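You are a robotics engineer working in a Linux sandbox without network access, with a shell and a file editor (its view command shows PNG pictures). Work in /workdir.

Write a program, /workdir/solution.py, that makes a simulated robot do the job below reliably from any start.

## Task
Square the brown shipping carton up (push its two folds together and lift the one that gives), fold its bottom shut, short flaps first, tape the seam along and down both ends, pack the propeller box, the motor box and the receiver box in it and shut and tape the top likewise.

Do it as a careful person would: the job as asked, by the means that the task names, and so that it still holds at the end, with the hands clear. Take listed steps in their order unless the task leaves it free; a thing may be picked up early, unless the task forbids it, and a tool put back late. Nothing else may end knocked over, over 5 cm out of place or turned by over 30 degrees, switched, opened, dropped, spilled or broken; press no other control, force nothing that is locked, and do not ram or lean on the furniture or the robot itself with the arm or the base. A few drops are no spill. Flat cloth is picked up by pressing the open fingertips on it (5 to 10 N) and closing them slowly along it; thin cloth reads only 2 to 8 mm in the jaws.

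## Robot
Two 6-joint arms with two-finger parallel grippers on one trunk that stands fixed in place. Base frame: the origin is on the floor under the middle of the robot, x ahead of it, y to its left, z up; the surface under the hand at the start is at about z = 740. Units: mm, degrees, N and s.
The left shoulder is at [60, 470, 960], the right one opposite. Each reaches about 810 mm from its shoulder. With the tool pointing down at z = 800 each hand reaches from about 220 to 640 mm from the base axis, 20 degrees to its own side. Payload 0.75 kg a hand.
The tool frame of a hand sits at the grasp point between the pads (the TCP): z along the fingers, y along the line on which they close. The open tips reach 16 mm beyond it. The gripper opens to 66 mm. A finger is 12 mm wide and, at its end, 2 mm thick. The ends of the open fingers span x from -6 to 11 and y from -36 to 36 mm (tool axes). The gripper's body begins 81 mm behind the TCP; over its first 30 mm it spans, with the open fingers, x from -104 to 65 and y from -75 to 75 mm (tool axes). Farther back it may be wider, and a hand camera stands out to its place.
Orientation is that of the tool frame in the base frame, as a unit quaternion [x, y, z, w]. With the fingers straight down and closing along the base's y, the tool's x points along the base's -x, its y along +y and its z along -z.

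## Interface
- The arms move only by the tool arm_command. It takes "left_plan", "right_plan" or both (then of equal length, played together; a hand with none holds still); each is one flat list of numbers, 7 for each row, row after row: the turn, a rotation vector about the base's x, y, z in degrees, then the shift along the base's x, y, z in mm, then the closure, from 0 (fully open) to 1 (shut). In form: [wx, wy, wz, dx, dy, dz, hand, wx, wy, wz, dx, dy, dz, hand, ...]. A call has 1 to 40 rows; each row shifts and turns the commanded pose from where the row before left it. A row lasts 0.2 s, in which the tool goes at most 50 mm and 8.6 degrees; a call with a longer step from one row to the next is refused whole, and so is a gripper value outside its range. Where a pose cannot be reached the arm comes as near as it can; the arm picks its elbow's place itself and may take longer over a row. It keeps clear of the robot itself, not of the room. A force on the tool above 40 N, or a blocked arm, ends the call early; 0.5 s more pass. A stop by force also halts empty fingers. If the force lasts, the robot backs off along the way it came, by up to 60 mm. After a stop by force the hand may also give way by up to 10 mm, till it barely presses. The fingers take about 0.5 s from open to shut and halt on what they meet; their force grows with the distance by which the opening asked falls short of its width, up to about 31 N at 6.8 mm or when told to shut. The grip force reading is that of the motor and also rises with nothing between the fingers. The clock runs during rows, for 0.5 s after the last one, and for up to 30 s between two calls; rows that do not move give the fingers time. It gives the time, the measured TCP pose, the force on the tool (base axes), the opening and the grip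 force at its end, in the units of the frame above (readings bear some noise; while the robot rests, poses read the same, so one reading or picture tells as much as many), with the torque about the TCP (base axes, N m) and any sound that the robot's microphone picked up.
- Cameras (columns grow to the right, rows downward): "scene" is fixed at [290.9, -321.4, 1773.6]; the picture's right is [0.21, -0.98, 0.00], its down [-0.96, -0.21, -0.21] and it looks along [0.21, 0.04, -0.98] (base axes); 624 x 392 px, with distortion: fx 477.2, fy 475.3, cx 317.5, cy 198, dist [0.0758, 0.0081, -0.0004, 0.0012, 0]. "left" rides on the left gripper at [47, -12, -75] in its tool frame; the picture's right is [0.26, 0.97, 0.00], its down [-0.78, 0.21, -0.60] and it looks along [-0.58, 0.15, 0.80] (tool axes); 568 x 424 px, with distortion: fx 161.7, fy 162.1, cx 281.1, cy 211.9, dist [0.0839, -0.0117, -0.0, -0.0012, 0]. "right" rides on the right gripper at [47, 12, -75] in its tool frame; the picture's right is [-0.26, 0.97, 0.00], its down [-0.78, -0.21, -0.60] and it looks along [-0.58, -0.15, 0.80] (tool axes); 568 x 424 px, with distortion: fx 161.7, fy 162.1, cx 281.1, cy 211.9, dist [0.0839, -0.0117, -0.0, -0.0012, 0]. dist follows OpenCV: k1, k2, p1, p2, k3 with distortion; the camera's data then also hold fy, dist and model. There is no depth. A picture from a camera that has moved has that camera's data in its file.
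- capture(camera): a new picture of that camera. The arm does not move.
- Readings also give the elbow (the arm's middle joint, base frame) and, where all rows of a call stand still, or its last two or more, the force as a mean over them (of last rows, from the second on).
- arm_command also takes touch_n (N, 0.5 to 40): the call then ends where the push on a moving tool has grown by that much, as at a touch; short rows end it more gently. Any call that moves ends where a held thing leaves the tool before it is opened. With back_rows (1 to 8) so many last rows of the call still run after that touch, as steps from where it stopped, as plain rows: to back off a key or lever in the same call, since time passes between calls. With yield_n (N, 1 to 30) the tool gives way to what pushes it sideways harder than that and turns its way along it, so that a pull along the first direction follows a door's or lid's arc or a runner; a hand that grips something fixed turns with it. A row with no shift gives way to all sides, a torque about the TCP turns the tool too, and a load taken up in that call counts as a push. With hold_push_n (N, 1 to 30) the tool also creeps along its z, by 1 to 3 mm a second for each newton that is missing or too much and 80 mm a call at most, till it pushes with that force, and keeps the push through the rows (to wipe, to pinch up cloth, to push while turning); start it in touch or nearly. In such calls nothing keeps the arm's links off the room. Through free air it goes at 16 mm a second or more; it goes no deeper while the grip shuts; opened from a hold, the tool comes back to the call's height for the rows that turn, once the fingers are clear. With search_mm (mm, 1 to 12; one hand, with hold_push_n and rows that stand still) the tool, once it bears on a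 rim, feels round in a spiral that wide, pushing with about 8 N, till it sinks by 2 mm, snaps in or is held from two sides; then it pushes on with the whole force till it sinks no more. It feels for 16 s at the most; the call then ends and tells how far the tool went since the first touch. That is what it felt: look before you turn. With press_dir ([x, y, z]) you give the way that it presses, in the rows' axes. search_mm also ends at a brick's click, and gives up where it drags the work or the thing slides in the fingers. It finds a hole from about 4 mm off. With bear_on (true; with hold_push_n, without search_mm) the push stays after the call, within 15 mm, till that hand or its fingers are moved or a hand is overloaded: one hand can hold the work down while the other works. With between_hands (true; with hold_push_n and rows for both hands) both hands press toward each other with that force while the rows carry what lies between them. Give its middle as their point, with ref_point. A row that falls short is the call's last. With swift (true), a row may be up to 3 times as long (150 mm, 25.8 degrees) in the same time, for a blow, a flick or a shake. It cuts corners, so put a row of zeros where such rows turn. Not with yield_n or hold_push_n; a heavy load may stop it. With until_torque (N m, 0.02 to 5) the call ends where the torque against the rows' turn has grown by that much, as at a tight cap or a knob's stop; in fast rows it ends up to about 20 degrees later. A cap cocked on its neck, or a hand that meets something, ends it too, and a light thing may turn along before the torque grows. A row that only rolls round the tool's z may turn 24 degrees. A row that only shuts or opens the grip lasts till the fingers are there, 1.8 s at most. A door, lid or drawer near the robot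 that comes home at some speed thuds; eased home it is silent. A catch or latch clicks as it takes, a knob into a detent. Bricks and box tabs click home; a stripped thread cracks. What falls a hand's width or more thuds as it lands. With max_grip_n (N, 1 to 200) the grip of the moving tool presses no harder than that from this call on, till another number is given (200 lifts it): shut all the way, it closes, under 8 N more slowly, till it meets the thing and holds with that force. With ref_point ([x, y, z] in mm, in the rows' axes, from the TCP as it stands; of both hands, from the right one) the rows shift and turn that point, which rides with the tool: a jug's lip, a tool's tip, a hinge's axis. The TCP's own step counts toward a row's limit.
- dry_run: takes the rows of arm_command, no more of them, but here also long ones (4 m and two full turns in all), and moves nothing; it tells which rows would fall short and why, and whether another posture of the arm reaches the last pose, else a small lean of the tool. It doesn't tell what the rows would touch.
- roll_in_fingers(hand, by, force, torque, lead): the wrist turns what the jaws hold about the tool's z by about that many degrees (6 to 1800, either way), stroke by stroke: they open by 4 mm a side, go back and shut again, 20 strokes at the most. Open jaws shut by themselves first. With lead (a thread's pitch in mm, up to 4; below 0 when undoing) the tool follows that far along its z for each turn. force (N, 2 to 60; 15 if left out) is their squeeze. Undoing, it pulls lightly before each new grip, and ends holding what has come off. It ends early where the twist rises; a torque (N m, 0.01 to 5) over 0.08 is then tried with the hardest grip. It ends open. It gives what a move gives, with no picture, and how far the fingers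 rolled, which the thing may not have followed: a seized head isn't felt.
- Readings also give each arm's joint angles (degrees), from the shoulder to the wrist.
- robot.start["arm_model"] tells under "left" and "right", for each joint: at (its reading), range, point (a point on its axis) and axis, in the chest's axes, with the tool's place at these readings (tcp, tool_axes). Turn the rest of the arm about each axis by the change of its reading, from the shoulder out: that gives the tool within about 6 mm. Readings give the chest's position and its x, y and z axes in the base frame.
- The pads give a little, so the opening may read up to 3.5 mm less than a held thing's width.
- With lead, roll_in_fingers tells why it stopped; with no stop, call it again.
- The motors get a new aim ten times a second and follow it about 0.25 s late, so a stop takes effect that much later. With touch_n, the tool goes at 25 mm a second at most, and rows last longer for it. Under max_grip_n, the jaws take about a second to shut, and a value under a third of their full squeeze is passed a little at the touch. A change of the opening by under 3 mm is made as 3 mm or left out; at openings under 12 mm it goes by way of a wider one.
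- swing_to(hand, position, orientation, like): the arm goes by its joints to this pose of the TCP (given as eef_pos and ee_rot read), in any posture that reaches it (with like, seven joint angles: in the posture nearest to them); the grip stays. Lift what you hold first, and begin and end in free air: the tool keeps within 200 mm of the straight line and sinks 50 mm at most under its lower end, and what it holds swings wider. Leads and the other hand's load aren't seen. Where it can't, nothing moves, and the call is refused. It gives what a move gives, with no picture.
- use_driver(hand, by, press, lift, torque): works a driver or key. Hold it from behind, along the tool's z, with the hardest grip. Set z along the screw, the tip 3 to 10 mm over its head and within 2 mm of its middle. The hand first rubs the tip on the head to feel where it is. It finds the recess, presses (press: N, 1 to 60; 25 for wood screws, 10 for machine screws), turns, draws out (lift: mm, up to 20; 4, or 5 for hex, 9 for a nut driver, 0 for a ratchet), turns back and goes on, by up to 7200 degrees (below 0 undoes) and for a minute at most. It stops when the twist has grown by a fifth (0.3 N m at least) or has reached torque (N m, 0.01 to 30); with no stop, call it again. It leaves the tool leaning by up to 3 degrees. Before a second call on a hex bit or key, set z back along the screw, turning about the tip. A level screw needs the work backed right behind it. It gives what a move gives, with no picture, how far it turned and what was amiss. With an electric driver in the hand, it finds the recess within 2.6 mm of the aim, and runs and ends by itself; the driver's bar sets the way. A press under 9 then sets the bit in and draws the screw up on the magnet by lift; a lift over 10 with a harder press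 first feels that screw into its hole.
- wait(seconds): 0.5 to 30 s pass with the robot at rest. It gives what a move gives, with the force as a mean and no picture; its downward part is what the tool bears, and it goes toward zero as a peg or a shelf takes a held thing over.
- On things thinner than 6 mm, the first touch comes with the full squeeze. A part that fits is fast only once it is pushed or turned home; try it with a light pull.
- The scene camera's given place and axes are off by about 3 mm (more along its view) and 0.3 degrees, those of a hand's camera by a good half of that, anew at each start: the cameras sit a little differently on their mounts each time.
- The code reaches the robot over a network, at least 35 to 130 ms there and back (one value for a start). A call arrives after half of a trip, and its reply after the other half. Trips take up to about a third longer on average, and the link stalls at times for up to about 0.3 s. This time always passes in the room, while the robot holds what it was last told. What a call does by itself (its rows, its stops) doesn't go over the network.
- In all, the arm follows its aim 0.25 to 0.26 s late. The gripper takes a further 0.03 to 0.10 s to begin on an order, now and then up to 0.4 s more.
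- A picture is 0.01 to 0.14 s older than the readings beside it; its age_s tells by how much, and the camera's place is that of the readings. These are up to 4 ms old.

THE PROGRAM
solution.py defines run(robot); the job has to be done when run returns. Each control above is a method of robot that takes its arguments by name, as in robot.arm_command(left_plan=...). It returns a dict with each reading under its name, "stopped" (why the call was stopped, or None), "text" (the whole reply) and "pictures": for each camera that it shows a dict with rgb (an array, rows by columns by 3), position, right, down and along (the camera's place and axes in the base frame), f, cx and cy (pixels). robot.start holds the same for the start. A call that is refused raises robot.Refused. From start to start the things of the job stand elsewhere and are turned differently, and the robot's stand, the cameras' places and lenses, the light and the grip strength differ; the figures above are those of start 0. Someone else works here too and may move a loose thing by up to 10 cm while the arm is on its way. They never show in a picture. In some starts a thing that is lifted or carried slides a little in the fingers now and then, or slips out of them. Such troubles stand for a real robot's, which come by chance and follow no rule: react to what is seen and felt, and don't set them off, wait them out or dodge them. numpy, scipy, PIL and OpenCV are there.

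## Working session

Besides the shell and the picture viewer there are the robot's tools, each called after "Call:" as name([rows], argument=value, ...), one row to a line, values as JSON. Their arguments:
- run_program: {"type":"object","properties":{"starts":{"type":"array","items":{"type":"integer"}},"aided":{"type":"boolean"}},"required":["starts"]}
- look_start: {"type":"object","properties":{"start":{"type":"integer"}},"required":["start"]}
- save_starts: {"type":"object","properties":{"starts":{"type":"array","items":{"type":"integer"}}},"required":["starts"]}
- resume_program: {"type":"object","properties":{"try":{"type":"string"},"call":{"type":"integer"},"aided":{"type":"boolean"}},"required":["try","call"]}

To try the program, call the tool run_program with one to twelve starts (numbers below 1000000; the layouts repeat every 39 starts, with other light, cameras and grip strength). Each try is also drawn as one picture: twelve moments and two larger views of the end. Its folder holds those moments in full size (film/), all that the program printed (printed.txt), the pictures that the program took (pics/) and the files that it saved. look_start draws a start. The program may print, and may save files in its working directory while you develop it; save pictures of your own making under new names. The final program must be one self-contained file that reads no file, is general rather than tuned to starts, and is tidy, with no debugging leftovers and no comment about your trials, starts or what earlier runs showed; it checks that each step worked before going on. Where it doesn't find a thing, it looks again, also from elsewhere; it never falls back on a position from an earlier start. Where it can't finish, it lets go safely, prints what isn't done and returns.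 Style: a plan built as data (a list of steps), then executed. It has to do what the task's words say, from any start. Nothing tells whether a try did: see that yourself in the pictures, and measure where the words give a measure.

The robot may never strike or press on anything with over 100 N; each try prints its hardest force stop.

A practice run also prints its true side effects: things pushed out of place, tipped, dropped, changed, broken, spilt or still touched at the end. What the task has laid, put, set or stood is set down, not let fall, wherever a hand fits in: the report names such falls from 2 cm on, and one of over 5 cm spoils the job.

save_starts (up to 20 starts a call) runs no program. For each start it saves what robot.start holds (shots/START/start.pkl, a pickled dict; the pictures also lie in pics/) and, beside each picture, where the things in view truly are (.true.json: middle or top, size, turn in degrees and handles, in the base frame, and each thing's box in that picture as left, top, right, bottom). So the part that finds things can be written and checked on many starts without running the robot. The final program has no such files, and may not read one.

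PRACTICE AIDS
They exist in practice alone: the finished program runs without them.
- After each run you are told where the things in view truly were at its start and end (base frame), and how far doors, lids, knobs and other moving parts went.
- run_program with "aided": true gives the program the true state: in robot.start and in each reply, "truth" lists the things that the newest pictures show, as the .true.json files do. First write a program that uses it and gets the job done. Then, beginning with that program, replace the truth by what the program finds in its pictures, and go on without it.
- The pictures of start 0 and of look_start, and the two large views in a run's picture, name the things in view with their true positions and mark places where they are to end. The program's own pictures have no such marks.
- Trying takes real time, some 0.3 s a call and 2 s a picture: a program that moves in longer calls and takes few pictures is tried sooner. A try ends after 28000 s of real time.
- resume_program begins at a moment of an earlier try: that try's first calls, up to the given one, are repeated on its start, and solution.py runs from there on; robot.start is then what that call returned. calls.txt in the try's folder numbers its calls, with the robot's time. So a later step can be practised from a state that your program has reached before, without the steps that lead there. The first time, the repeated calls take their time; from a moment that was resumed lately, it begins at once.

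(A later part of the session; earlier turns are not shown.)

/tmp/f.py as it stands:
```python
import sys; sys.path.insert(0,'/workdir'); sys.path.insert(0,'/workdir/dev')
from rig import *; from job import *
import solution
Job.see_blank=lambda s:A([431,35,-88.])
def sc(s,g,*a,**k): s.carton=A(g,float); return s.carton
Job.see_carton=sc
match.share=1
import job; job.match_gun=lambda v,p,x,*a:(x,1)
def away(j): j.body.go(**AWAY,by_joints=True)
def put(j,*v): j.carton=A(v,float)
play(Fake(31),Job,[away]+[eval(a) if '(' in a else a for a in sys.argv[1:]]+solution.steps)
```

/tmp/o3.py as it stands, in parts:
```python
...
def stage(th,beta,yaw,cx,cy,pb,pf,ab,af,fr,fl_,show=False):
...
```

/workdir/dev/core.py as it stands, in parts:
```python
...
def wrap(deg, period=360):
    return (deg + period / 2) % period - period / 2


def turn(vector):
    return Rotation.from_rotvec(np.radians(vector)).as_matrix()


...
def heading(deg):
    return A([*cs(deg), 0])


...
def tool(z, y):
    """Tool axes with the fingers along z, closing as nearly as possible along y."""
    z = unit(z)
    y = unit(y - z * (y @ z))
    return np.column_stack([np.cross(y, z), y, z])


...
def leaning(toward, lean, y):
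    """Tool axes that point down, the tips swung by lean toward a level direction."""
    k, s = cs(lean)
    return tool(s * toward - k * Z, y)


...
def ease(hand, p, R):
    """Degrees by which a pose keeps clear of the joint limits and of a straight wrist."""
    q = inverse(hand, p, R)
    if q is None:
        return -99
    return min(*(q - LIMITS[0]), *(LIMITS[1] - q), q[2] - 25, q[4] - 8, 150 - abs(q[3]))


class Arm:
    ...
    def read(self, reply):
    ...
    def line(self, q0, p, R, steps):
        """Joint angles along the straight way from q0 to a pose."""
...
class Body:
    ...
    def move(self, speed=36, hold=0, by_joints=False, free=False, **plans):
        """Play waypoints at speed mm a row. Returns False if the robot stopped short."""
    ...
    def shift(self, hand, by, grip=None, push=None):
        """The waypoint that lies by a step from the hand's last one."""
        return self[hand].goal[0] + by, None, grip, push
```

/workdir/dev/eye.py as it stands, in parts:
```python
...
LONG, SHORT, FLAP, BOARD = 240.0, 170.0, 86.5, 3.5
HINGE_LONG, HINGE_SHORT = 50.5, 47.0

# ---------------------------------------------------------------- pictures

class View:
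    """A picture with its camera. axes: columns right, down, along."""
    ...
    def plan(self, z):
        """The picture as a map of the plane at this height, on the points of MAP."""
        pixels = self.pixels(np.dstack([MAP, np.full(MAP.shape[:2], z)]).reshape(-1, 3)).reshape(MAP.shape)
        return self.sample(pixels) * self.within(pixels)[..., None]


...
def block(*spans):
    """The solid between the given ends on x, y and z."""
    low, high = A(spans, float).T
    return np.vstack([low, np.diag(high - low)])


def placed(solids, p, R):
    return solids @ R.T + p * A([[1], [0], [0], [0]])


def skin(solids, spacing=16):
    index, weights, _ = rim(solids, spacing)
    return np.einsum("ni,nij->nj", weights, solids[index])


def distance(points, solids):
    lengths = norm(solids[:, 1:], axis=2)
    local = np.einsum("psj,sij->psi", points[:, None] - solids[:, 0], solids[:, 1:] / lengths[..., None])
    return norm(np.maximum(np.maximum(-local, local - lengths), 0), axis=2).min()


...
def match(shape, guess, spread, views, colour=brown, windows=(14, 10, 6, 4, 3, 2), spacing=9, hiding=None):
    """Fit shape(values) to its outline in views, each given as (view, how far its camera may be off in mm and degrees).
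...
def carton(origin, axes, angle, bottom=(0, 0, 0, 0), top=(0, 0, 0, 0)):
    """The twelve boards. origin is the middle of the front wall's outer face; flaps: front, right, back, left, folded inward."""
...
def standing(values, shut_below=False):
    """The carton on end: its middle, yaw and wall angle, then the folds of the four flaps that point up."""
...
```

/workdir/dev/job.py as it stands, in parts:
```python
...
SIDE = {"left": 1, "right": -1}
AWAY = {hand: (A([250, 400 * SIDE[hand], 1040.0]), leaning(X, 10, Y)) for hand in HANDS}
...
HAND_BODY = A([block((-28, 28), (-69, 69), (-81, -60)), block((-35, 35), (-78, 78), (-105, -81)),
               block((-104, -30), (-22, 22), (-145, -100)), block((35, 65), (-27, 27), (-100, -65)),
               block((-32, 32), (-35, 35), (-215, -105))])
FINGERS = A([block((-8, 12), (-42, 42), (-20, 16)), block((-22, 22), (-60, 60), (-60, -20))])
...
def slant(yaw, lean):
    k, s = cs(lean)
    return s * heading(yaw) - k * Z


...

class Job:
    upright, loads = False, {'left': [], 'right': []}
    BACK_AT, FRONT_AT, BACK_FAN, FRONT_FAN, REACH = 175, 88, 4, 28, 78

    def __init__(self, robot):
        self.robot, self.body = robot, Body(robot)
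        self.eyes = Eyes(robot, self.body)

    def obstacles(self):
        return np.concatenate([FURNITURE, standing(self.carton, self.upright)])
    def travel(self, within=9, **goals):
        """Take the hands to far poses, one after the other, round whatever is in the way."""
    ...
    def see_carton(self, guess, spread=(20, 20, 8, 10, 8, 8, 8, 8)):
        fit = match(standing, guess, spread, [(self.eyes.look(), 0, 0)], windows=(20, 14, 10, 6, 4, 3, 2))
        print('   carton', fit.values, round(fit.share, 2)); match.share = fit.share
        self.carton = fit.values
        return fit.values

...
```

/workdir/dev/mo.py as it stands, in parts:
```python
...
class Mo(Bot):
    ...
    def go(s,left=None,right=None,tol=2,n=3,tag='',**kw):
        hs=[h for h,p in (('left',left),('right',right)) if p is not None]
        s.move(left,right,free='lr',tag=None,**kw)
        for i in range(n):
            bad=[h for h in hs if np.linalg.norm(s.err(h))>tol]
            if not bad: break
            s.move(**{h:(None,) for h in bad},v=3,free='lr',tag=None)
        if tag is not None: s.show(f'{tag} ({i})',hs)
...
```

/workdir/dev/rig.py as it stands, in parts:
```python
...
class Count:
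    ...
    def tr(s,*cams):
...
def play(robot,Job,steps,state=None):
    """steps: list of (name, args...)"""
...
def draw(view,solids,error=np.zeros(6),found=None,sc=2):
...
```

```bash
cd /workdir; python3 - <<'E'
s=open('dev/job.py').read()
s=s.replace('''class Job:
''','''def wall_grips(place, height, roll, push=0, gap=0):
    """Both hands' open fingertips on the long walls, rolled about the line between them."""
    across, grips = heading(place[2] + 90), {}
    for hand, side in SIDE.items():
        inward = side * across
        R = turn(roll * across) @ tool(inward, np.cross(inward, Z)) @ turn(-9 * cs(roll)[0] * Y)
        grips[hand] = at(place, height) - (SHORT / 2 + BOARD + gap) * inward - R @ [3.5, 0, TIP], R, 0, push * inward
    return grips


def box_grip(foot, yaw, size, lean=10, tilt=0):
    """Pose for holding a box whose underside's middle is at foot; the camera is on the side away from yaw."""
    axes = turn(Z * yaw) @ turn(X * tilt)
    return foot + axes @ [6, 0, size[2] - 6], axes @ tool(slant(0, lean), Y)


def together(stages):
    return {hand: [stage[hand] for stage in stages] for hand in HANDS}


class Job:
''')
s+='''
    def turn_over(self, station=(400, -30, 180), end=(385, 20, 182)):
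        body = self.body
        place = self.see_carton(self.carton, (8, 8, 3, 2, 0, 0, 0, 0))[:3]
        station, end = (A([*goal[:2], place[2] + wrap(goal[2] - place[2])]) for goal in (station, end))
        self.travel(**wall_grips(place, 856, 0, gap=40))
        body.go(**wall_grips(place, 856, 0, gap=6), speed=12)
        body.move(**together([wall_grips(place, 856, 0), wall_grips(place, 856, 0, 10)]), speed=3, hold=1)
        self.robot.tr()
        body.move(**together([wall_grips(place, 885, 0, 10), wall_grips(station, 930, 0, 10)]), speed=14)
        self.robot.tr()
        body.move(**together([wall_grips(station, 930, roll, 10) for roll in range(15, 181, 15)]), speed=16)
        self.robot.tr()
        body.move(**together([wall_grips(end, 840, 180, 10), wall_grips(end, 813, 180, 10)]), speed=10)
        self.robot.tr()
        body.move(**together([wall_grips(end, 813, 180), wall_grips(end, 822, 180, gap=40)]), speed=10)
        self.upright, self.carton = True, A([*end, 90, 0, 0, 0, 0])
        self.travel(**AWAY, within=99)
        self.see_carton(self.carton)
        self.robot.tr()

    def spread_flaps(self, goal=62):
        body = self.body
        x, y, yaw = self.carton[:3]
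        stages = []
        for bend, reach, lean in ((-14, 68, 14), (0, 68, 14), (15, 68, 14), (30, 66, 14), (45, 64, 14), (goal, 62, 14)):
            k, s = cs(bend)
            stages.append({})
            for hand, side in SIDE.items():
                outward = -side * heading(yaw + 90)
                normal, R = s * Z - k * outward, leaning(-outward, lean, np.cross(outward, Z))
                tip = A([x, y, TABLE + 2 * HINGE_LONG + BOARD]) + SHORT / 2 * outward + reach * (k * Z + s * outward)
                push = -np.clip(bend / 30, 0, 1) * 330 / reach * normal
                stages[-1][hand] = tip + 6 * abs(R[:, 0] @ normal) * normal - R @ [3.5, 0, TIP], R, 0, push
        self.travel(**{hand: (p + 45 * Z, R, 0) for hand, (p, R, *_) in stages[0].items()})
        body.go(**stages[0], speed=15)
        body.move(**together(stages[1:]), speed=9, hold=3)
        self.robot.tr()
        body.move(**{hand: [stages[3][hand][:3] + (NO_PUSH,), stages[1][hand], (stages[1][hand][0] + 45 * Z,)] for hand in HANDS}, speed=14)
        self.carton[[4, 6]] = -goal / 2
        self.travel(**AWAY, within=99)
        self.see_carton(self.carton)
        self.robot.tr()

    def pick(self, foot, yaw, size, lean=10):
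        body = self.body
        yaw = max((yaw, yaw + 180), key=lambda yaw: ease("left", *box_grip(foot, yaw, size, lean)))
        p, R = box_grip(foot, yaw, size, lean)
        self.travel(left=(p + 70 * Z, R, 0), within=4)
        body.go(left=(p,), speed=14)
        body.move(left=(None, None, 1), hold=2)
        axes = turn(Z * yaw)
        self.loads["left"] = [placed(A([block(*((-0.5, 0.5), (-0.5, 0.5), (0, 1)) * A(size)[:, None])]), R.T @ (foot - p), R.T @ axes)]
        body.move(left=(p + 70 * Z,), speed=18)

    def stow(self, size, side):
        body = self.body
        x, y, yaw = self.carton[:3]
        way = [box_grip(A([x, y, z + 0.0]) + side * along * heading(yaw), yaw + 90, size, 10, -side * tilt) for along, z, tilt in (
            (10, 945, 0), (30, 850, 12), (50, 790, 20), (62, 749 + abs(side) * size[1] / 6, 20))]
        self.travel(left=way[0], within=4)
        body.go(left=way[1:3], speed=16)
        body.move(left=way[3], speed=6)
        self.robot.tr()
        body.move(left=(None, None, 0 if side else 1 - (size[1] + 10) / SPAN), hold=2)
        self.loads["left"] = []
        body.move(left=way[2::-1], speed=18)
'''
open('dev/job.py','w').write(s)
s=open('dev/tp.py').read()
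s+='''
def pack(j,name,side,lean=10):
    j.robot.tr(); b=j.robot.truth[name]; j.pick(at(b['centre'],740),b['yaw'],b['size'],lean); j.stow(b['size'],side); print(j.robot.tr('left','scene').get(name))
'''
open('dev/tp.py','w').write(s)
E
cat > solution.py <<'E'
import sys; sys.path.insert(0,'/workdir/dev')
from tp import *
steps=['turn_over','spread_flaps',(pack,'motor box',1),(pack,'propeller box',-1)]
def run(robot):
    play(robot,Job,steps,'066_start31/241.pkl')
E
python3 /tmp/f.py "(put,369,-100,-200,88,90,90,90,90)" | grep -E "==|hh|Err|Trou|File" | cut -c1-130
cat > /tmp/p1.py <<'E'
import sys; sys.path.insert(0,'/workdir/dev')
from tp import *
C=standing([385,20,182,90,-30,0,-30,0],True); yaw=182; HS=skin(np.concatenate([HAND_BODY,FINGERS[1:]]),5)
for size in ([140,45,35],[90,48,40],[100,55,30]):
 for side in (1,-1,0):
  way=[box_grip(A([385,20,z+0.])+side*along*heading(yaw),yaw+90,size,10,-side*tilt) for along,z,tilt in ((10,945,0),(20,900,6),(30,850,12),(40,820,16),(50,790,20),(62,749+abs(side)*size[1]/6,20))]
  print(size,side,[(round(distance(p+HS@R.T,C)),int(np.argmin([distance(p+HS@R.T,c[None]) for c in C])),round(ease('left',p,R))) for p,R in way], (way[-1][1][:,2]@heading(yaw)).round(2))
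E
python3 /tmp/p1.py
```

```text
== away
        hh 188 plat 204 tab 299 thing 999 l[-24 -36 126   4  81 -25] q6>81 r[ 24 -36 126  -4  81  25] q6>81
== put 369 -100 -200 88 90 90 90 90
== turn_over
        hh 436 plat 139 tab 28 thing 999 l[-30  53  80 -90  76 -47] q6>76
        hh 253 plat 37 tab 28 thing 999 r[ 14  31 150 124  82  -1] q6>82
        hh 188 plat 41 tab 28 thing 999 l[-34  54  78 -93  74 -49] q6>73 r[ 22  31 146 131  79   2] q6>79
        hh 135 plat 49 tab 28 thing 999 l[-39  54  77 -93  73 -49] q6>73 r[ 24  31 145 132  79   2] q6>79
        hh 135 plat 49 tab 39 thing 999 l[ -33   30  110 -108   64  -38] q6>64 r[ 25  27 116 103  70  36] q6>69
        hh 138 plat 123 tab 100 thing 999 l[ -33   29  110 -108   64  141] q6>63 r[  25   26  116  103   69 -143] q6>69
        hh 138 plat 118 tab 27 thing 999 l[ -28   44  117 -114   73  163] q6>65 r[  32   47  108  112   71 -157] q6>69
        hh 157 plat 124 tab 25 thing 999 l[ -19   41  121 -108   75  163] q6>73 r[  24   44  113  107   73 -158] q6>70
        hh 250 plat 91 tab 34 thing 999 l[-24 -36 126   4  81 -25] q6>76
        hh 497 plat 105 tab 48 thing 999 r[ 24 -36 126  -4  81  25] q6>74
== spread_flaps
        hh 343 plat 158 tab 239 thing 999 l[-46  23  77 -10  70  44] q6>70
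        hh 2 plat 158 tab 239 thing 999 r[ 49  30  65  10  75 -45] q6>51
        hh 2 plat 142 tab 194 thing 999 l[-46  25  82 -10  63  45] q6>62 r[ 49  32  71  10  68 -46] q6>67
        hh 1 plat 130 tab 155 thing 999 l[-39  18 101 -12  54  55] q6>53 r[ 42  24  91  12  57 -56] q6>57
        hh 6 plat 134 tab 167 thing 999 l[-45  20  80 -10  70  46] q6>56 r[ 48  27  68  10  74 -46] q6>59
        hh 29 plat 162 tab 243 thing 999 l[-24 -36 126   4  81 -25] q6>71
        hh 343 plat 168 tab 257 thing 999 r[ 24 -36 126  -4  81  25] q6>75
== pack motor box 1
        hh 521 plat 83 tab 114 thing 999 l[ -42   15  116    8   57 -141] q6>57
        hh 523 plat 75 tab 44 thing 999 l[ -42   24  118   10   45 -143] q6>45
        hh 536 plat 75 tab 44 thing 999 l[ -42   24  118   10   45 -143] q6>45
        hh 521 plat 75 tab 61 thing 999 l[ -42   15  116    8   57 -141] q6>48
        hh 266 plat 103 tab 134 thing 999 l[-53  36  52  -6  84  35] q6>60
        hh 268 plat 125 tab 86 thing 999 l[-50  50  60 -23  76  43] q6>75
        hh 318 plat 113 tab 53 thing 999 l[-51  51  64 -23  70  44] q6>70
        hh 326 plat 113 tab 42 thing 999 l[-51  51  64 -23  70  44] q6>70
        hh 266 plat 119 tab 58 thing 999 l[-53  36  52  -6  84  35] q6>73
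== pack propeller box -1
        hh 291 plat 165 tab 109 thing 999 l[-32  28  94 -12  56  83] q6>55
        hh 490 plat 177 tab 39 thing 999 l[-32  36  96 -14  46  85] q6>46
        hh 509 plat 177 tab 39 thing 999 l[-32  36  96 -14  46  85] q6>46
        hh 486 plat 177 tab 56 thing 999 l[-32  28  94 -12  56  83] q6>49
        hh 274 plat 185 tab 130 thing 999 l[-52  40  47  -6  86  36] q6>60
        hh 276 plat 139 tab 81 thing 999 l[-55  43  74  15  45  26] q6>44
        hh 317 plat 145 tab 48 thing 999 l[-54  48  72  16  42  26] q6>41
        hh 331 plat 155 tab 37 thing 999 l[-54  48  72  16  42  26] q6>41
        hh 274 plat 139 tab 53 thing 999 l[-52  40  47  -6  86  37] q6>43
[140, 45, 35] 1 [(83, 4, 28), (53, 4, 31), (41, 4, 27), (35, 4, 24), (21, 1, 20), (11, 1, 19)] 0.34
[140, 45, 35] -1 [(83, 10, 22), (53, 10, 32), (41, 10, 31), (35, 10, 29), (21, 1, 27), (11, 1, 22)] -0.34
[140, 45, 35] 0 [(89, 4, 25), (64, 4, 32), (51, 4, 29), (42, 4, 27), (27, 1, 25), (12, 1, 21)] -0.0
[90, 48, 40] 1 [(87, 4, 27), (56, 4, 31), (42, 4, 27), (36, 4, 24), (23, 1, 20), (12, 0, 19)] 0.34
[90, 48, 40] -1 [(87, 10, 20), (56, 10, 32), (42, 10, 32), (36, 10, 30), (23, 1, 27), (12, 0, 23)] -0.34
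[90, 48, 40] 0 [(93, 4, 24), (66, 4, 32), (53, 4, 30), (42, 4, 28), (30, 1, 25), (13, 1, 22)] -0.0
[100, 55, 30] 1 [(79, 4, 29), (50, 4, 31), (40, 4, 27), (33, 4, 24), (18, 1, 20), (10, 1, 19)] 0.34
[100, 55, 30] -1 [(79, 10, 23), (50, 10, 32), (40, 10, 31), (33, 10, 29), (18, 1, 26), (10, 1, 22)] -0.34
[100, 55, 30] 0 [(86, 4, 26), (62, 4, 31), (48, 4, 29), (40, 1, 27), (25, 1, 25), (11, 1, 21)] -0.0
```

```bash
cd /workdir; sed -i 's/((-14, 68, 14), (0, 68, 14), (15, 68, 14), (30, 66, 14), (45, 64, 14), (goal, 62, 14))/((-20, 68, 28), (-4, 68, 26), (13, 68, 24), (30, 66, 20), (45, 64, 16), (goal, 62, 14))/; s/end=(385, 20, 182)/end=(380, 40, 180)/' dev/job.py; python3 /tmp/f.py "(put,369,-100,-200,88,90,90,90,90)" | grep -E "==|hh|Err|Trou|File" | cut -c1-130 | sed -n '10,27p'
```

```text
        hh 138 plat 123 tab 100 thing 999 l[ -33   29  110 -108   64  141] q6>63 r[  25   26  116  103   69 -143] q6>69
        hh 138 plat 117 tab 27 thing 999 l[ -25   44  118 -108   75  162] q6>65 r[  36   46  109  117   69 -158] q6>67
        hh 157 plat 124 tab 25 thing 999 l[ -16   41  121 -102   77  163] q6>75 r[  28   43  115  113   71 -160] q6>68
        hh 249 plat 94 tab 34 thing 999 l[-24 -36 126   4  81 -25] q6>77
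        hh 477 plat 96 tab 48 thing 999 r[ 24 -36 126  -4  81  25] q6>72
== spread_flaps
        hh 390 plat 152 tab 232 thing 999 l[-41  15  93 -25  56  61] q6>56
        hh 35 plat 152 tab 232 thing 999 r[ 48  26  76  22  59 -50] q6>58
        hh 35 plat 139 tab 187 thing 999 l[-41  18  97 -28  49  65] q6>49 r[ 48  28  81  24  52 -54] q6>52
        hh 47 plat 131 tab 154 thing 999 l[-37  16 103 -13  53  60] q6>51 r[ 45  25  89  11  57 -50] q6>53
        hh 59 plat 132 tab 165 thing 999 l[-39  13  93 -23  58  60] q6>51 r[ 47  24  77  20  61 -50] q6>53
        hh 73 plat 155 tab 238 thing 999 l[-24 -36 126   4  81 -25] q6>60
        hh 344 plat 159 tab 250 thing 999 r[ 24 -36 126  -4  81  25] q6>62
== pack motor box 1
        hh 521 plat 83 tab 114 thing 999 l[ -42   15  116    8   57 -141] q6>57
        hh 523 plat 75 tab 44 thing 999 l[ -42   24  118   10   45 -143] q6>45
        hh 536 plat 75 tab 44 thing 999 l[ -42   24  118   10   45 -143] q6>45
        hh 521 plat 75 tab 61 thing 999 l[ -42   15  116    8   57 -141] q6>48
```

Call:
resume_program(try="066_start31", call=241, aided=true)

```text
start 31: the program ran to its end; ended at 447 s after 43 calls; force stops 0; side effects: none; picture: runs/067_start31/film.png
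truly, at the start (base frame, mm): brown shipping carton middle [416.0, -46.0, 742.0], turned -87.0 degrees; propeller box middle [431.0, 207.0, 757.0], turned -108.0 degrees; brown shipping carton inside top [371.0, -48.0, 828.0], turned -87.0 degrees; motor box middle [327.0, 258.0, 760.0], turned 94.0 degrees; receiver box middle [642.0, 177.0, 755.0], turned 137.0 degrees; brown shipping carton left bottom flap middle [324.0, -15.0, 749.0], turned to 0.0 degrees (shut 90.0, open 0.0); brown shipping carton front bottom flap middle [322.0, -50.0, 742.0], turned to 0.0 degrees (shut 90.0, open 0.0); brown shipping carton left wall middle [414.0, -11.0, 749.0], turned to 2.0 degrees (shut 90.0, open 0.0); brown shipping carton back bottom flap middle [330.0, -220.0, 752.0], turned to 0.0 degrees (shut 90.0, open 0.0); brown shipping carton left top flap middle [504.0, -6.0, 749.0], turned to 0.0 degrees (shut 90.0, open 0.0); brown shipping carton back wall middle [424.0, -215.0, 752.0], turned to 178.0 degrees (shut 90.0, open 0.0); brown shipping carton front top flap middle [510.0, -41.0, 742.0], turned to 0.0 degrees (shut 90.0, open 0.0); brown shipping carton back top flap middle [518.0, -211.0, 752.0], turned to 0.0 degrees (shut 90.0, open 0.0)
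truly, at the end (base frame, mm): brown shipping carton middle [378.0, 127.0, 792.0], turned -1.0 degrees; brown shipping carton inside top [377.0, 40.0, 748.0], turned -1.0 degrees; motor box middle [323.0, 24.0, 767.0], turned -89.0 degrees; receiver box middle [642.0, 177.0, 755.0], turned 137.0 degrees; brown shipping carton back top flap middle [383.0, -69.0, 880.0], turned to -30.9 degrees (shut 90.0, open 0.0); brown shipping carton left top flap middle [258.0, 41.0, 882.0], turned to -0.9 degrees (shut 90.0, open 0.0); brown shipping carton right top flap middle [502.0, 39.0, 882.0], turned to 1.1 degrees (shut 90.0, open 0.0); brown shipping carton front top flap middle [379.0, 149.0, 880.0], turned to -31.2 degrees (shut 90.0, open 0.0); brown shipping carton back wall middle [383.0, -47.0, 792.0], turned to 92.2 degrees (shut 90.0, open 0.0); brown shipping carton left wall middle [259.0, 41.0, 792.0], turned to 87.8 degrees (shut 90.0, open 0.0); brown shipping carton right wall middle [503.0, 39.0, 792.0], turned to 87.8 degrees (shut 90.0, open 0.0); brown shipping carton back bottom flap middle [383.0, -4.0, 742.0], turned to 90.0 degrees (shut 90.0, open 0.0); brown shipping carton left bottom flap middle [302.0, 42.0, 746.0], turned to 90.0 degrees (shut 90.0, open 0.0); brown shipping carton front bottom flap middle [378.0, 84.0, 742.0], turned to 90.3 degrees (shut 90.0, open 0.0); brown shipping carton right bottom flap middle [459.0, 38.0, 746.0], turned to 90.8 degrees (shut 90.0, open 0.0); red tape gun middle [455.0, -458.0, 769.0], turned 21.0 degrees
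truly, parts that move: brown shipping carton left bottom flap turns from 90 (shut) to 0 (open) degrees: 0 at the start, 0 to 95.8 on the way, 90 at the end; brown shipping carton front bottom flap turns from 90 (shut) to 0 (open) degrees: 0 at the start, -1.3 to 90.4 on the way, 90.3 at the end; brown shipping carton left wall turns from 90 (shut) to 0 (open) degrees: 2 at the start, 2 to 87.8 on the way, 87.8 at the end; brown shipping carton back bottom flap turns from 90 (shut) to 0 (open) degrees: 0 at the start, -27.4 to 90.4 on the way, 90 at the end; brown shipping carton left top flap turns from 90 (shut) to 0 (open) degrees: 0 at the start, -1 to 0 on the way, -0.9 at the end; brown shipping carton back wall turns from 90 (shut) to 0 (open) degrees: 178 at the start, 92.2 to 178 on the way, 92.2 at the end; brown shipping carton front top flap turns from 90 (shut) to 0 (open) degrees: 0 at the start, -63.8 to 1.6 on the way, -31.2 at the end; brown shipping carton back top flap turns from 90 (shut) to 0 (open) degrees: 0 at the start, -63.6 to 0.8 on the way, -30.9 at the end
```

```bash
cd /workdir; W=150 dev/L grep -v -e route -e saved
```

```text
/workdir/runs/067_start31
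== turn_over
   carton [ 369.5  -98.2 -200.2   87.8   90.    90.    90.    90. ] 0.92
[243 357s]  L p[418 40 849] e[-1 2 -6] r[1 0 0] F[-7 5 4] w66
[244 363s]  R p[321 -233 852] e[1 1 -3] r[0 0 1] F[3 0 3] w66
[245 365s]  L p[408 6 854] e[0 0 -1] r[0 0 0] F[-7 7 5] w66 R p[332 -203 855] e[1 0 0] r[0 0 0] F[-3 -2 -8] w66
[246 366s]  L p[408 1 854] e[2 1 -1] r[0 0 0] F[6 12 -4] w66 R p[334 -197 856] e[1 0 1] r[0 0 0] F[-8 -13 -7] w66
    truth [402.0, -18.0, 877.0] 159.0 90 BBF=90 fBF=90 LBF=94 RBF=95 BW=92 LW=88 RW=88
[248 369s]  L p[402 75 925] e[2 0 -4] r[0 0 0] F[8 7 -7] w66 R p[399 -137 929] e[-1 -2 0] r[0 0 0] F[-7 -14 2] w66
    truth [402.0, 56.0, 946.0] 179.0 89 BBF=90 fBF=90 LBF=94 RBF=95 BW=92 LW=88 RW=88
[250 377s]  L p[398 73 933] e[-2 -1 -3] r[0 0 -1] F[7 7 -6] w66 R p[402 -137 932] e[2 -3 -4] r[0 1 -1] F[10 -8 -8] w66
    truth [399.0, 55.0, 907.0] -1.0 92 BBF=90 fBF=90 LBF=92 RBF=91 BW=92 LW=88 RW=88
[252 381s]  L p[381 144 819] e[1 0 0] r[0 -1 0] F[-8 17 6] w66 R p[385 -66 824] e[5 -3 5] r[1 0 -1] F[-5 -16 10] w66
    truth [382.0, 125.0, 794.0] -1.0 91 BBF=90 fBF=90 LBF=91 RBF=91 BW=92 LW=88 RW=88
[254 383s]  L p[383 185 826] e[3 1 -2] r[0 0 1] F[5 -2 -8] w66 R p[376 -103 825] e[-4 1 -3] r[0 0 0] F[6 4 -10] w66
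[255 390s]  L p[249 401 1045] e[-1 1 5] r[-1 -1 0] F[4 -2 2] w66
[256 397s]  R p[245 -400 1040] e[-5 0 0] r[1 0 0] F[6 1 3] w66
   carton [ 385.7   41.9 -180.5   91.1    0.     0.     0.1   -0. ] 0.3
    truth [381.0, 125.0, 792.0] -1.0 90 LW=88
== spread_flaps
[259 401s]  L p[386 104 964] e[0 0 -3] r[0 0 1] F[-5 5 0] w66
[260 405s]  R p[382 -19 962] e[-3 1 -6] r[-1 0 0] F[-8 -9 -1] w66
[261 406s]  L p[386 104 922] e[0 0 -1] r[0 0 0] F[2 -2 5] w66 R p[385 -20 922] e[0 0 -1] r[0 0 0] F[1 3 4] w66
[262 410s]  L p[384 178 891] e[-3 -2 -3] r[0 0 -1] F[1 -4 8] w66 R p[380 -93 891] e[-5 3 -2] r[0 0 0] F[1 4 8] w66
    truth [378.0, 127.0, 792.0] -1.0 90 BBF=90 fBF=90 LBF=90 RBF=91 BTF=-64 fTF=-64 BW=92 LW=88 RW=88
[264 412s]  L p[387 120 969] e[0 -1 -4] r[0 0 0] F[1 -1 -6] w66 R p[385 -38 967] e[0 -1 -6] r[-1 1 0] F[1 1 -5] w66
[265 416s]  L p[249 399 1043] e[-1 -1 3] r[-1 0 0] F[5 -2 2] w66
[266 420s]  R p[248 -400 1042] e[-2 0 2] r[1 -1 0] F[4 3 3] w66
   carton [ 382.8   25.1 -180.3   93.   -30.9    4.3  -28.    -0. ] 0.35
    truth [378.0, 127.0, 792.0] -1.0 90 BTF=-31 fTF=-31 LW=88
== pack motor box 1
    truth [378.0, 127.0, 792.0] -1.0 90 BTF=-31 fTF=-31 LW=88
[270 424s]  L p[328 263 841] e[1 -1 -3] r[0 0 0] F[-4 5 3] w66
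[271 426s]  L p[325 266 772] e[-2 2 -2] r[0 0 0] F[2 -1 3] w66
[272 426s]  L p[327 264 774] e[0 0 0] r[0 0 0] F[-4 4 0] w66
[273 428s]  L p[327 263 775] e[1 -1 1] r[0 0 0] F[-3 3 0] w46
[274 429s]  L p[326 262 843] e[0 -2 -1] r[0 1 0] F[1 0 -7] w46
[275 436s]  L p[370 21 974] e[-3 2 -5] r[1 0 0] F[-8 12 -4] w46
[276 437s]  L p[370 19 976] e[-3 -1 -3] r[0 0 0] F[-9 12 -4] w46
[277 440s]  L p[345 19 822] e[1 -1 0] r[0 0 0] F[1 -1 2] w46
[278 442s]  L p[336 18 790] e[3 -1 1] r[0 0 0] F[3 -2 7] w46
    truth [378.0, 127.0, 792.0] -1.0 90 BBF=90 fBF=90 LBF=90 RBF=91 BTF=-31 fTF=-31 BW=92 LW=88 RW=88
[280 444s]  L p[335 18 790] e[3 -1 1] r[0 0 0] F[5 -5 -2] w66
[281 447s]  L p[373 18 974] e[0 -1 -5] r[0 1 0] F[3 -2 -5] w66
    truth [378.0, 127.0, 792.0] -1.0 90 BBF=90 fBF=90 LBF=90 RBF=91 BTF=-31 fTF=-31 BW=92 LW=88 RW=88
{'name': 'motor box', 'centre': [323.0, 24.0, 767.0], 'size': [90.0, 48.0, 40.0], 'yaw': -89.0, 'tilt': 0, 'foot_top_z': [747.0, 787.0]}
== pack propeller box -1
    truth [378.0, 127.0, 792.0] -1.0 90 BBF=90 fBF=90 LBF=90 RBF=91 BTF=-31 fTF=-31 BW=92 LW=88 RW=88
Traceback (most recent call last):
  File "/workdir/dev/rig.py", line 88, in play
    try: getattr(job,st[0])(*st[1:]) if isinstance(st[0],str) else st[0](job,*st[1:])
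                                                                   ~~~~~^^^^^^^^^^^^^
  File "/workdir/dev/tp.py", line 74, in pack
    j.robot.tr(); b=j.robot.truth[name]; j.pick(at(b['centre'],740),b['yaw'],b['size'],lean); j.stow(b['size'],side); print(j.robot.tr('left','scene')
                    ~~~~~~~~~~~~~^^^^^^
KeyError: 'propeller box'
```

```bash
cd /workdir; cat > /tmp/sv.py <<'E'
import sys,pickle,glob,json; sys.path.insert(0,'/workdir/dev')
from tp import *
j=pickle.load(open(sorted(glob.glob('/workdir/runs/067_start31/*.pkl'))[0],'rb'))
def load(f):
    d=json.load(open(f[:-4]+'.json')); d['rgb']=cv2.imread(f)[:,:,::-1]; v=View(d); v.shift(j.eyes.scene_error); return v
fs=sorted(glob.glob('/workdir/runs/067_start31/pics/*scene.png')); print([f[-13:-10] for f in fs])
ims=[]
for f,g in ((fs[-9],[380,40,-180,90,0,0,0,0]),(fs[-5],[380,40,-180,90,-31,0,-31,0])):
    v=load(f)
    for sh in (False,True):
        fit=match(lambda x:standing(x,sh),A(g,float),(20,20,8,10,8,8,8,8),[(v,0,0)],windows=(20,14,10,6,4,3,2)); print(fit.values,fit.share)
    ims.append(draw(v,standing(fit.values,True),found=fit.edges[0][:2])[100:700,100:900])
cv2.imwrite('/workdir/v/a.png',np.hstack(ims))
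E
python3 /tmp/sv.py; grep -n "def see_carton" -A5 dev/job.py
```

```text
['292', '293', '298', '300', '302', '304', '308', '309', '314', '318', '319', '320', '330', '334', '335']
[ 385.7   41.9 -180.5   91.1    0.     0.     0.1   -0. ] 0.29831932773109243
[ 386.    41.8 -180.5   91.6    0.2    3.8    0.3    1.4] 0.9027777777777778
[ 382.9   25.1 -180.3   92.9  -29.1    4.3  -28.    -0. ] 0.34185303514376997
[ 382.5   42.9 -180.3   92.1  -30.2    2.2  -31.1    0.9] 0.9209039548022598
254:    def see_carton(self, guess, spread=(20, 20, 8, 10, 8, 8, 8, 8)):
255-        fit = match(standing, guess, spread, [(self.eyes.look(), 0, 0)], windows=(20, 14, 10, 6, 4, 3, 2))
256-        print('   carton', fit.values, round(fit.share, 2)); match.share = fit.share
257-        self.carton = fit.values
258-        return fit.values
259-
```

View /workdir/v/a.png

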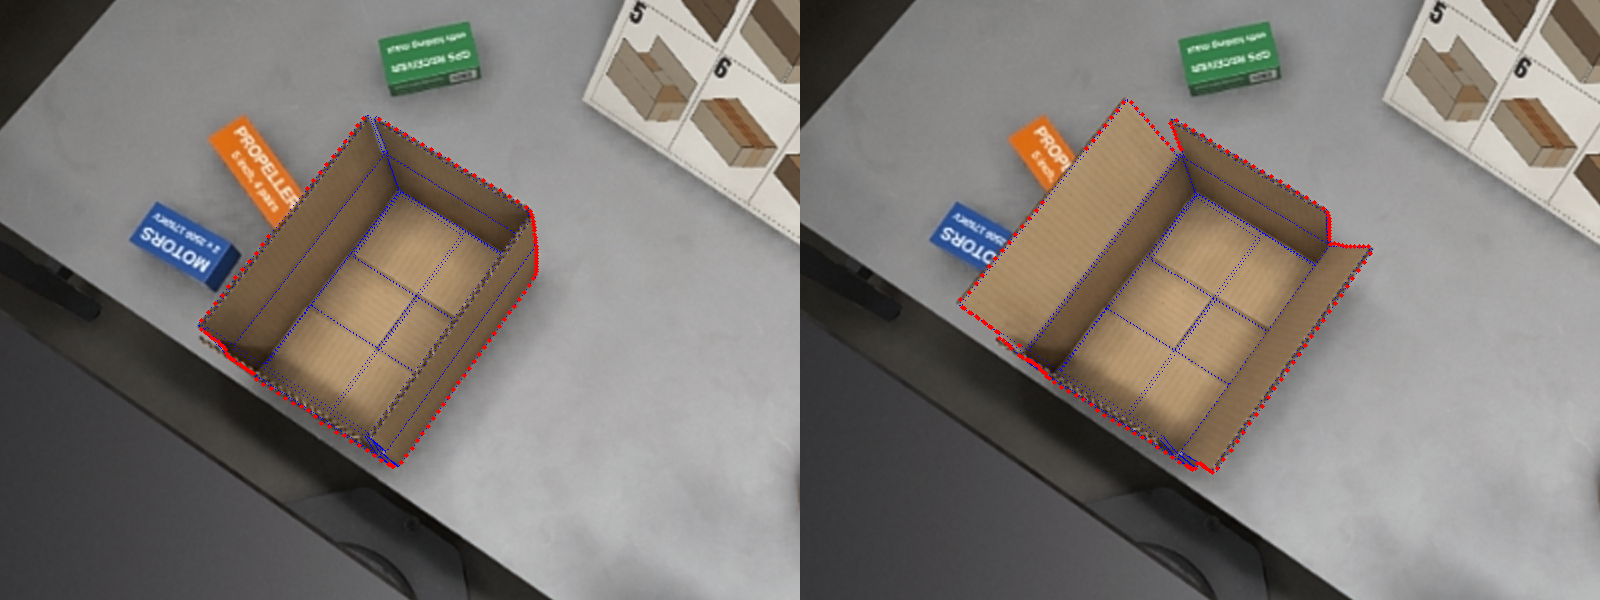

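```bash
cd /workdir; sed -i 's/fit = match(standing, guess, spread/fit = match(lambda values: standing(values, self.upright), guess, spread/; s/A(\[\*end, 90, 0, 0, 0, 0\])/A([*end, 180 - self.carton[3], 0, 0, 0, 0])/' dev/job.py; cat > /tmp/o2.py <<'E'
import sys,pickle; sys.path.insert(0,'/workdir/dev')
from eye import *
ims=[]
for s in eval(sys.argv[1]):
    st=pickle.load(open(f'/workdir/shots/{s}/start.pkl','rb')); v=View(st['pictures']['scene'])
    im=np.clip(v.plan(740),0,255).astype(np.uint8)[::-1,::-1,::-1].copy()
    for x in (200,300,500,600): cv2.line(im,(0,189-(x-80)//4),(355,189-(x-80)//4),(0,255,255) if x in (300,500) else (0,160,160),1)
    for y in (300,0): cv2.line(im,(354-(y+860)//4,0),(354-(y+860)//4,190),(255,255,0),1)
    cv2.putText(im,str(s),(320,20),0,.6,(0,0,255),2); ims.append(im)
while len(ims)%5: ims.append(0*im)
cv2.imwrite('/workdir/v/a.png',np.vstack([np.hstack(ims[i:i+5]) for i in range(0,len(ims),5)]))
E
python3 /tmp/o2.py "range(39)"
```

```text
(no output)
```

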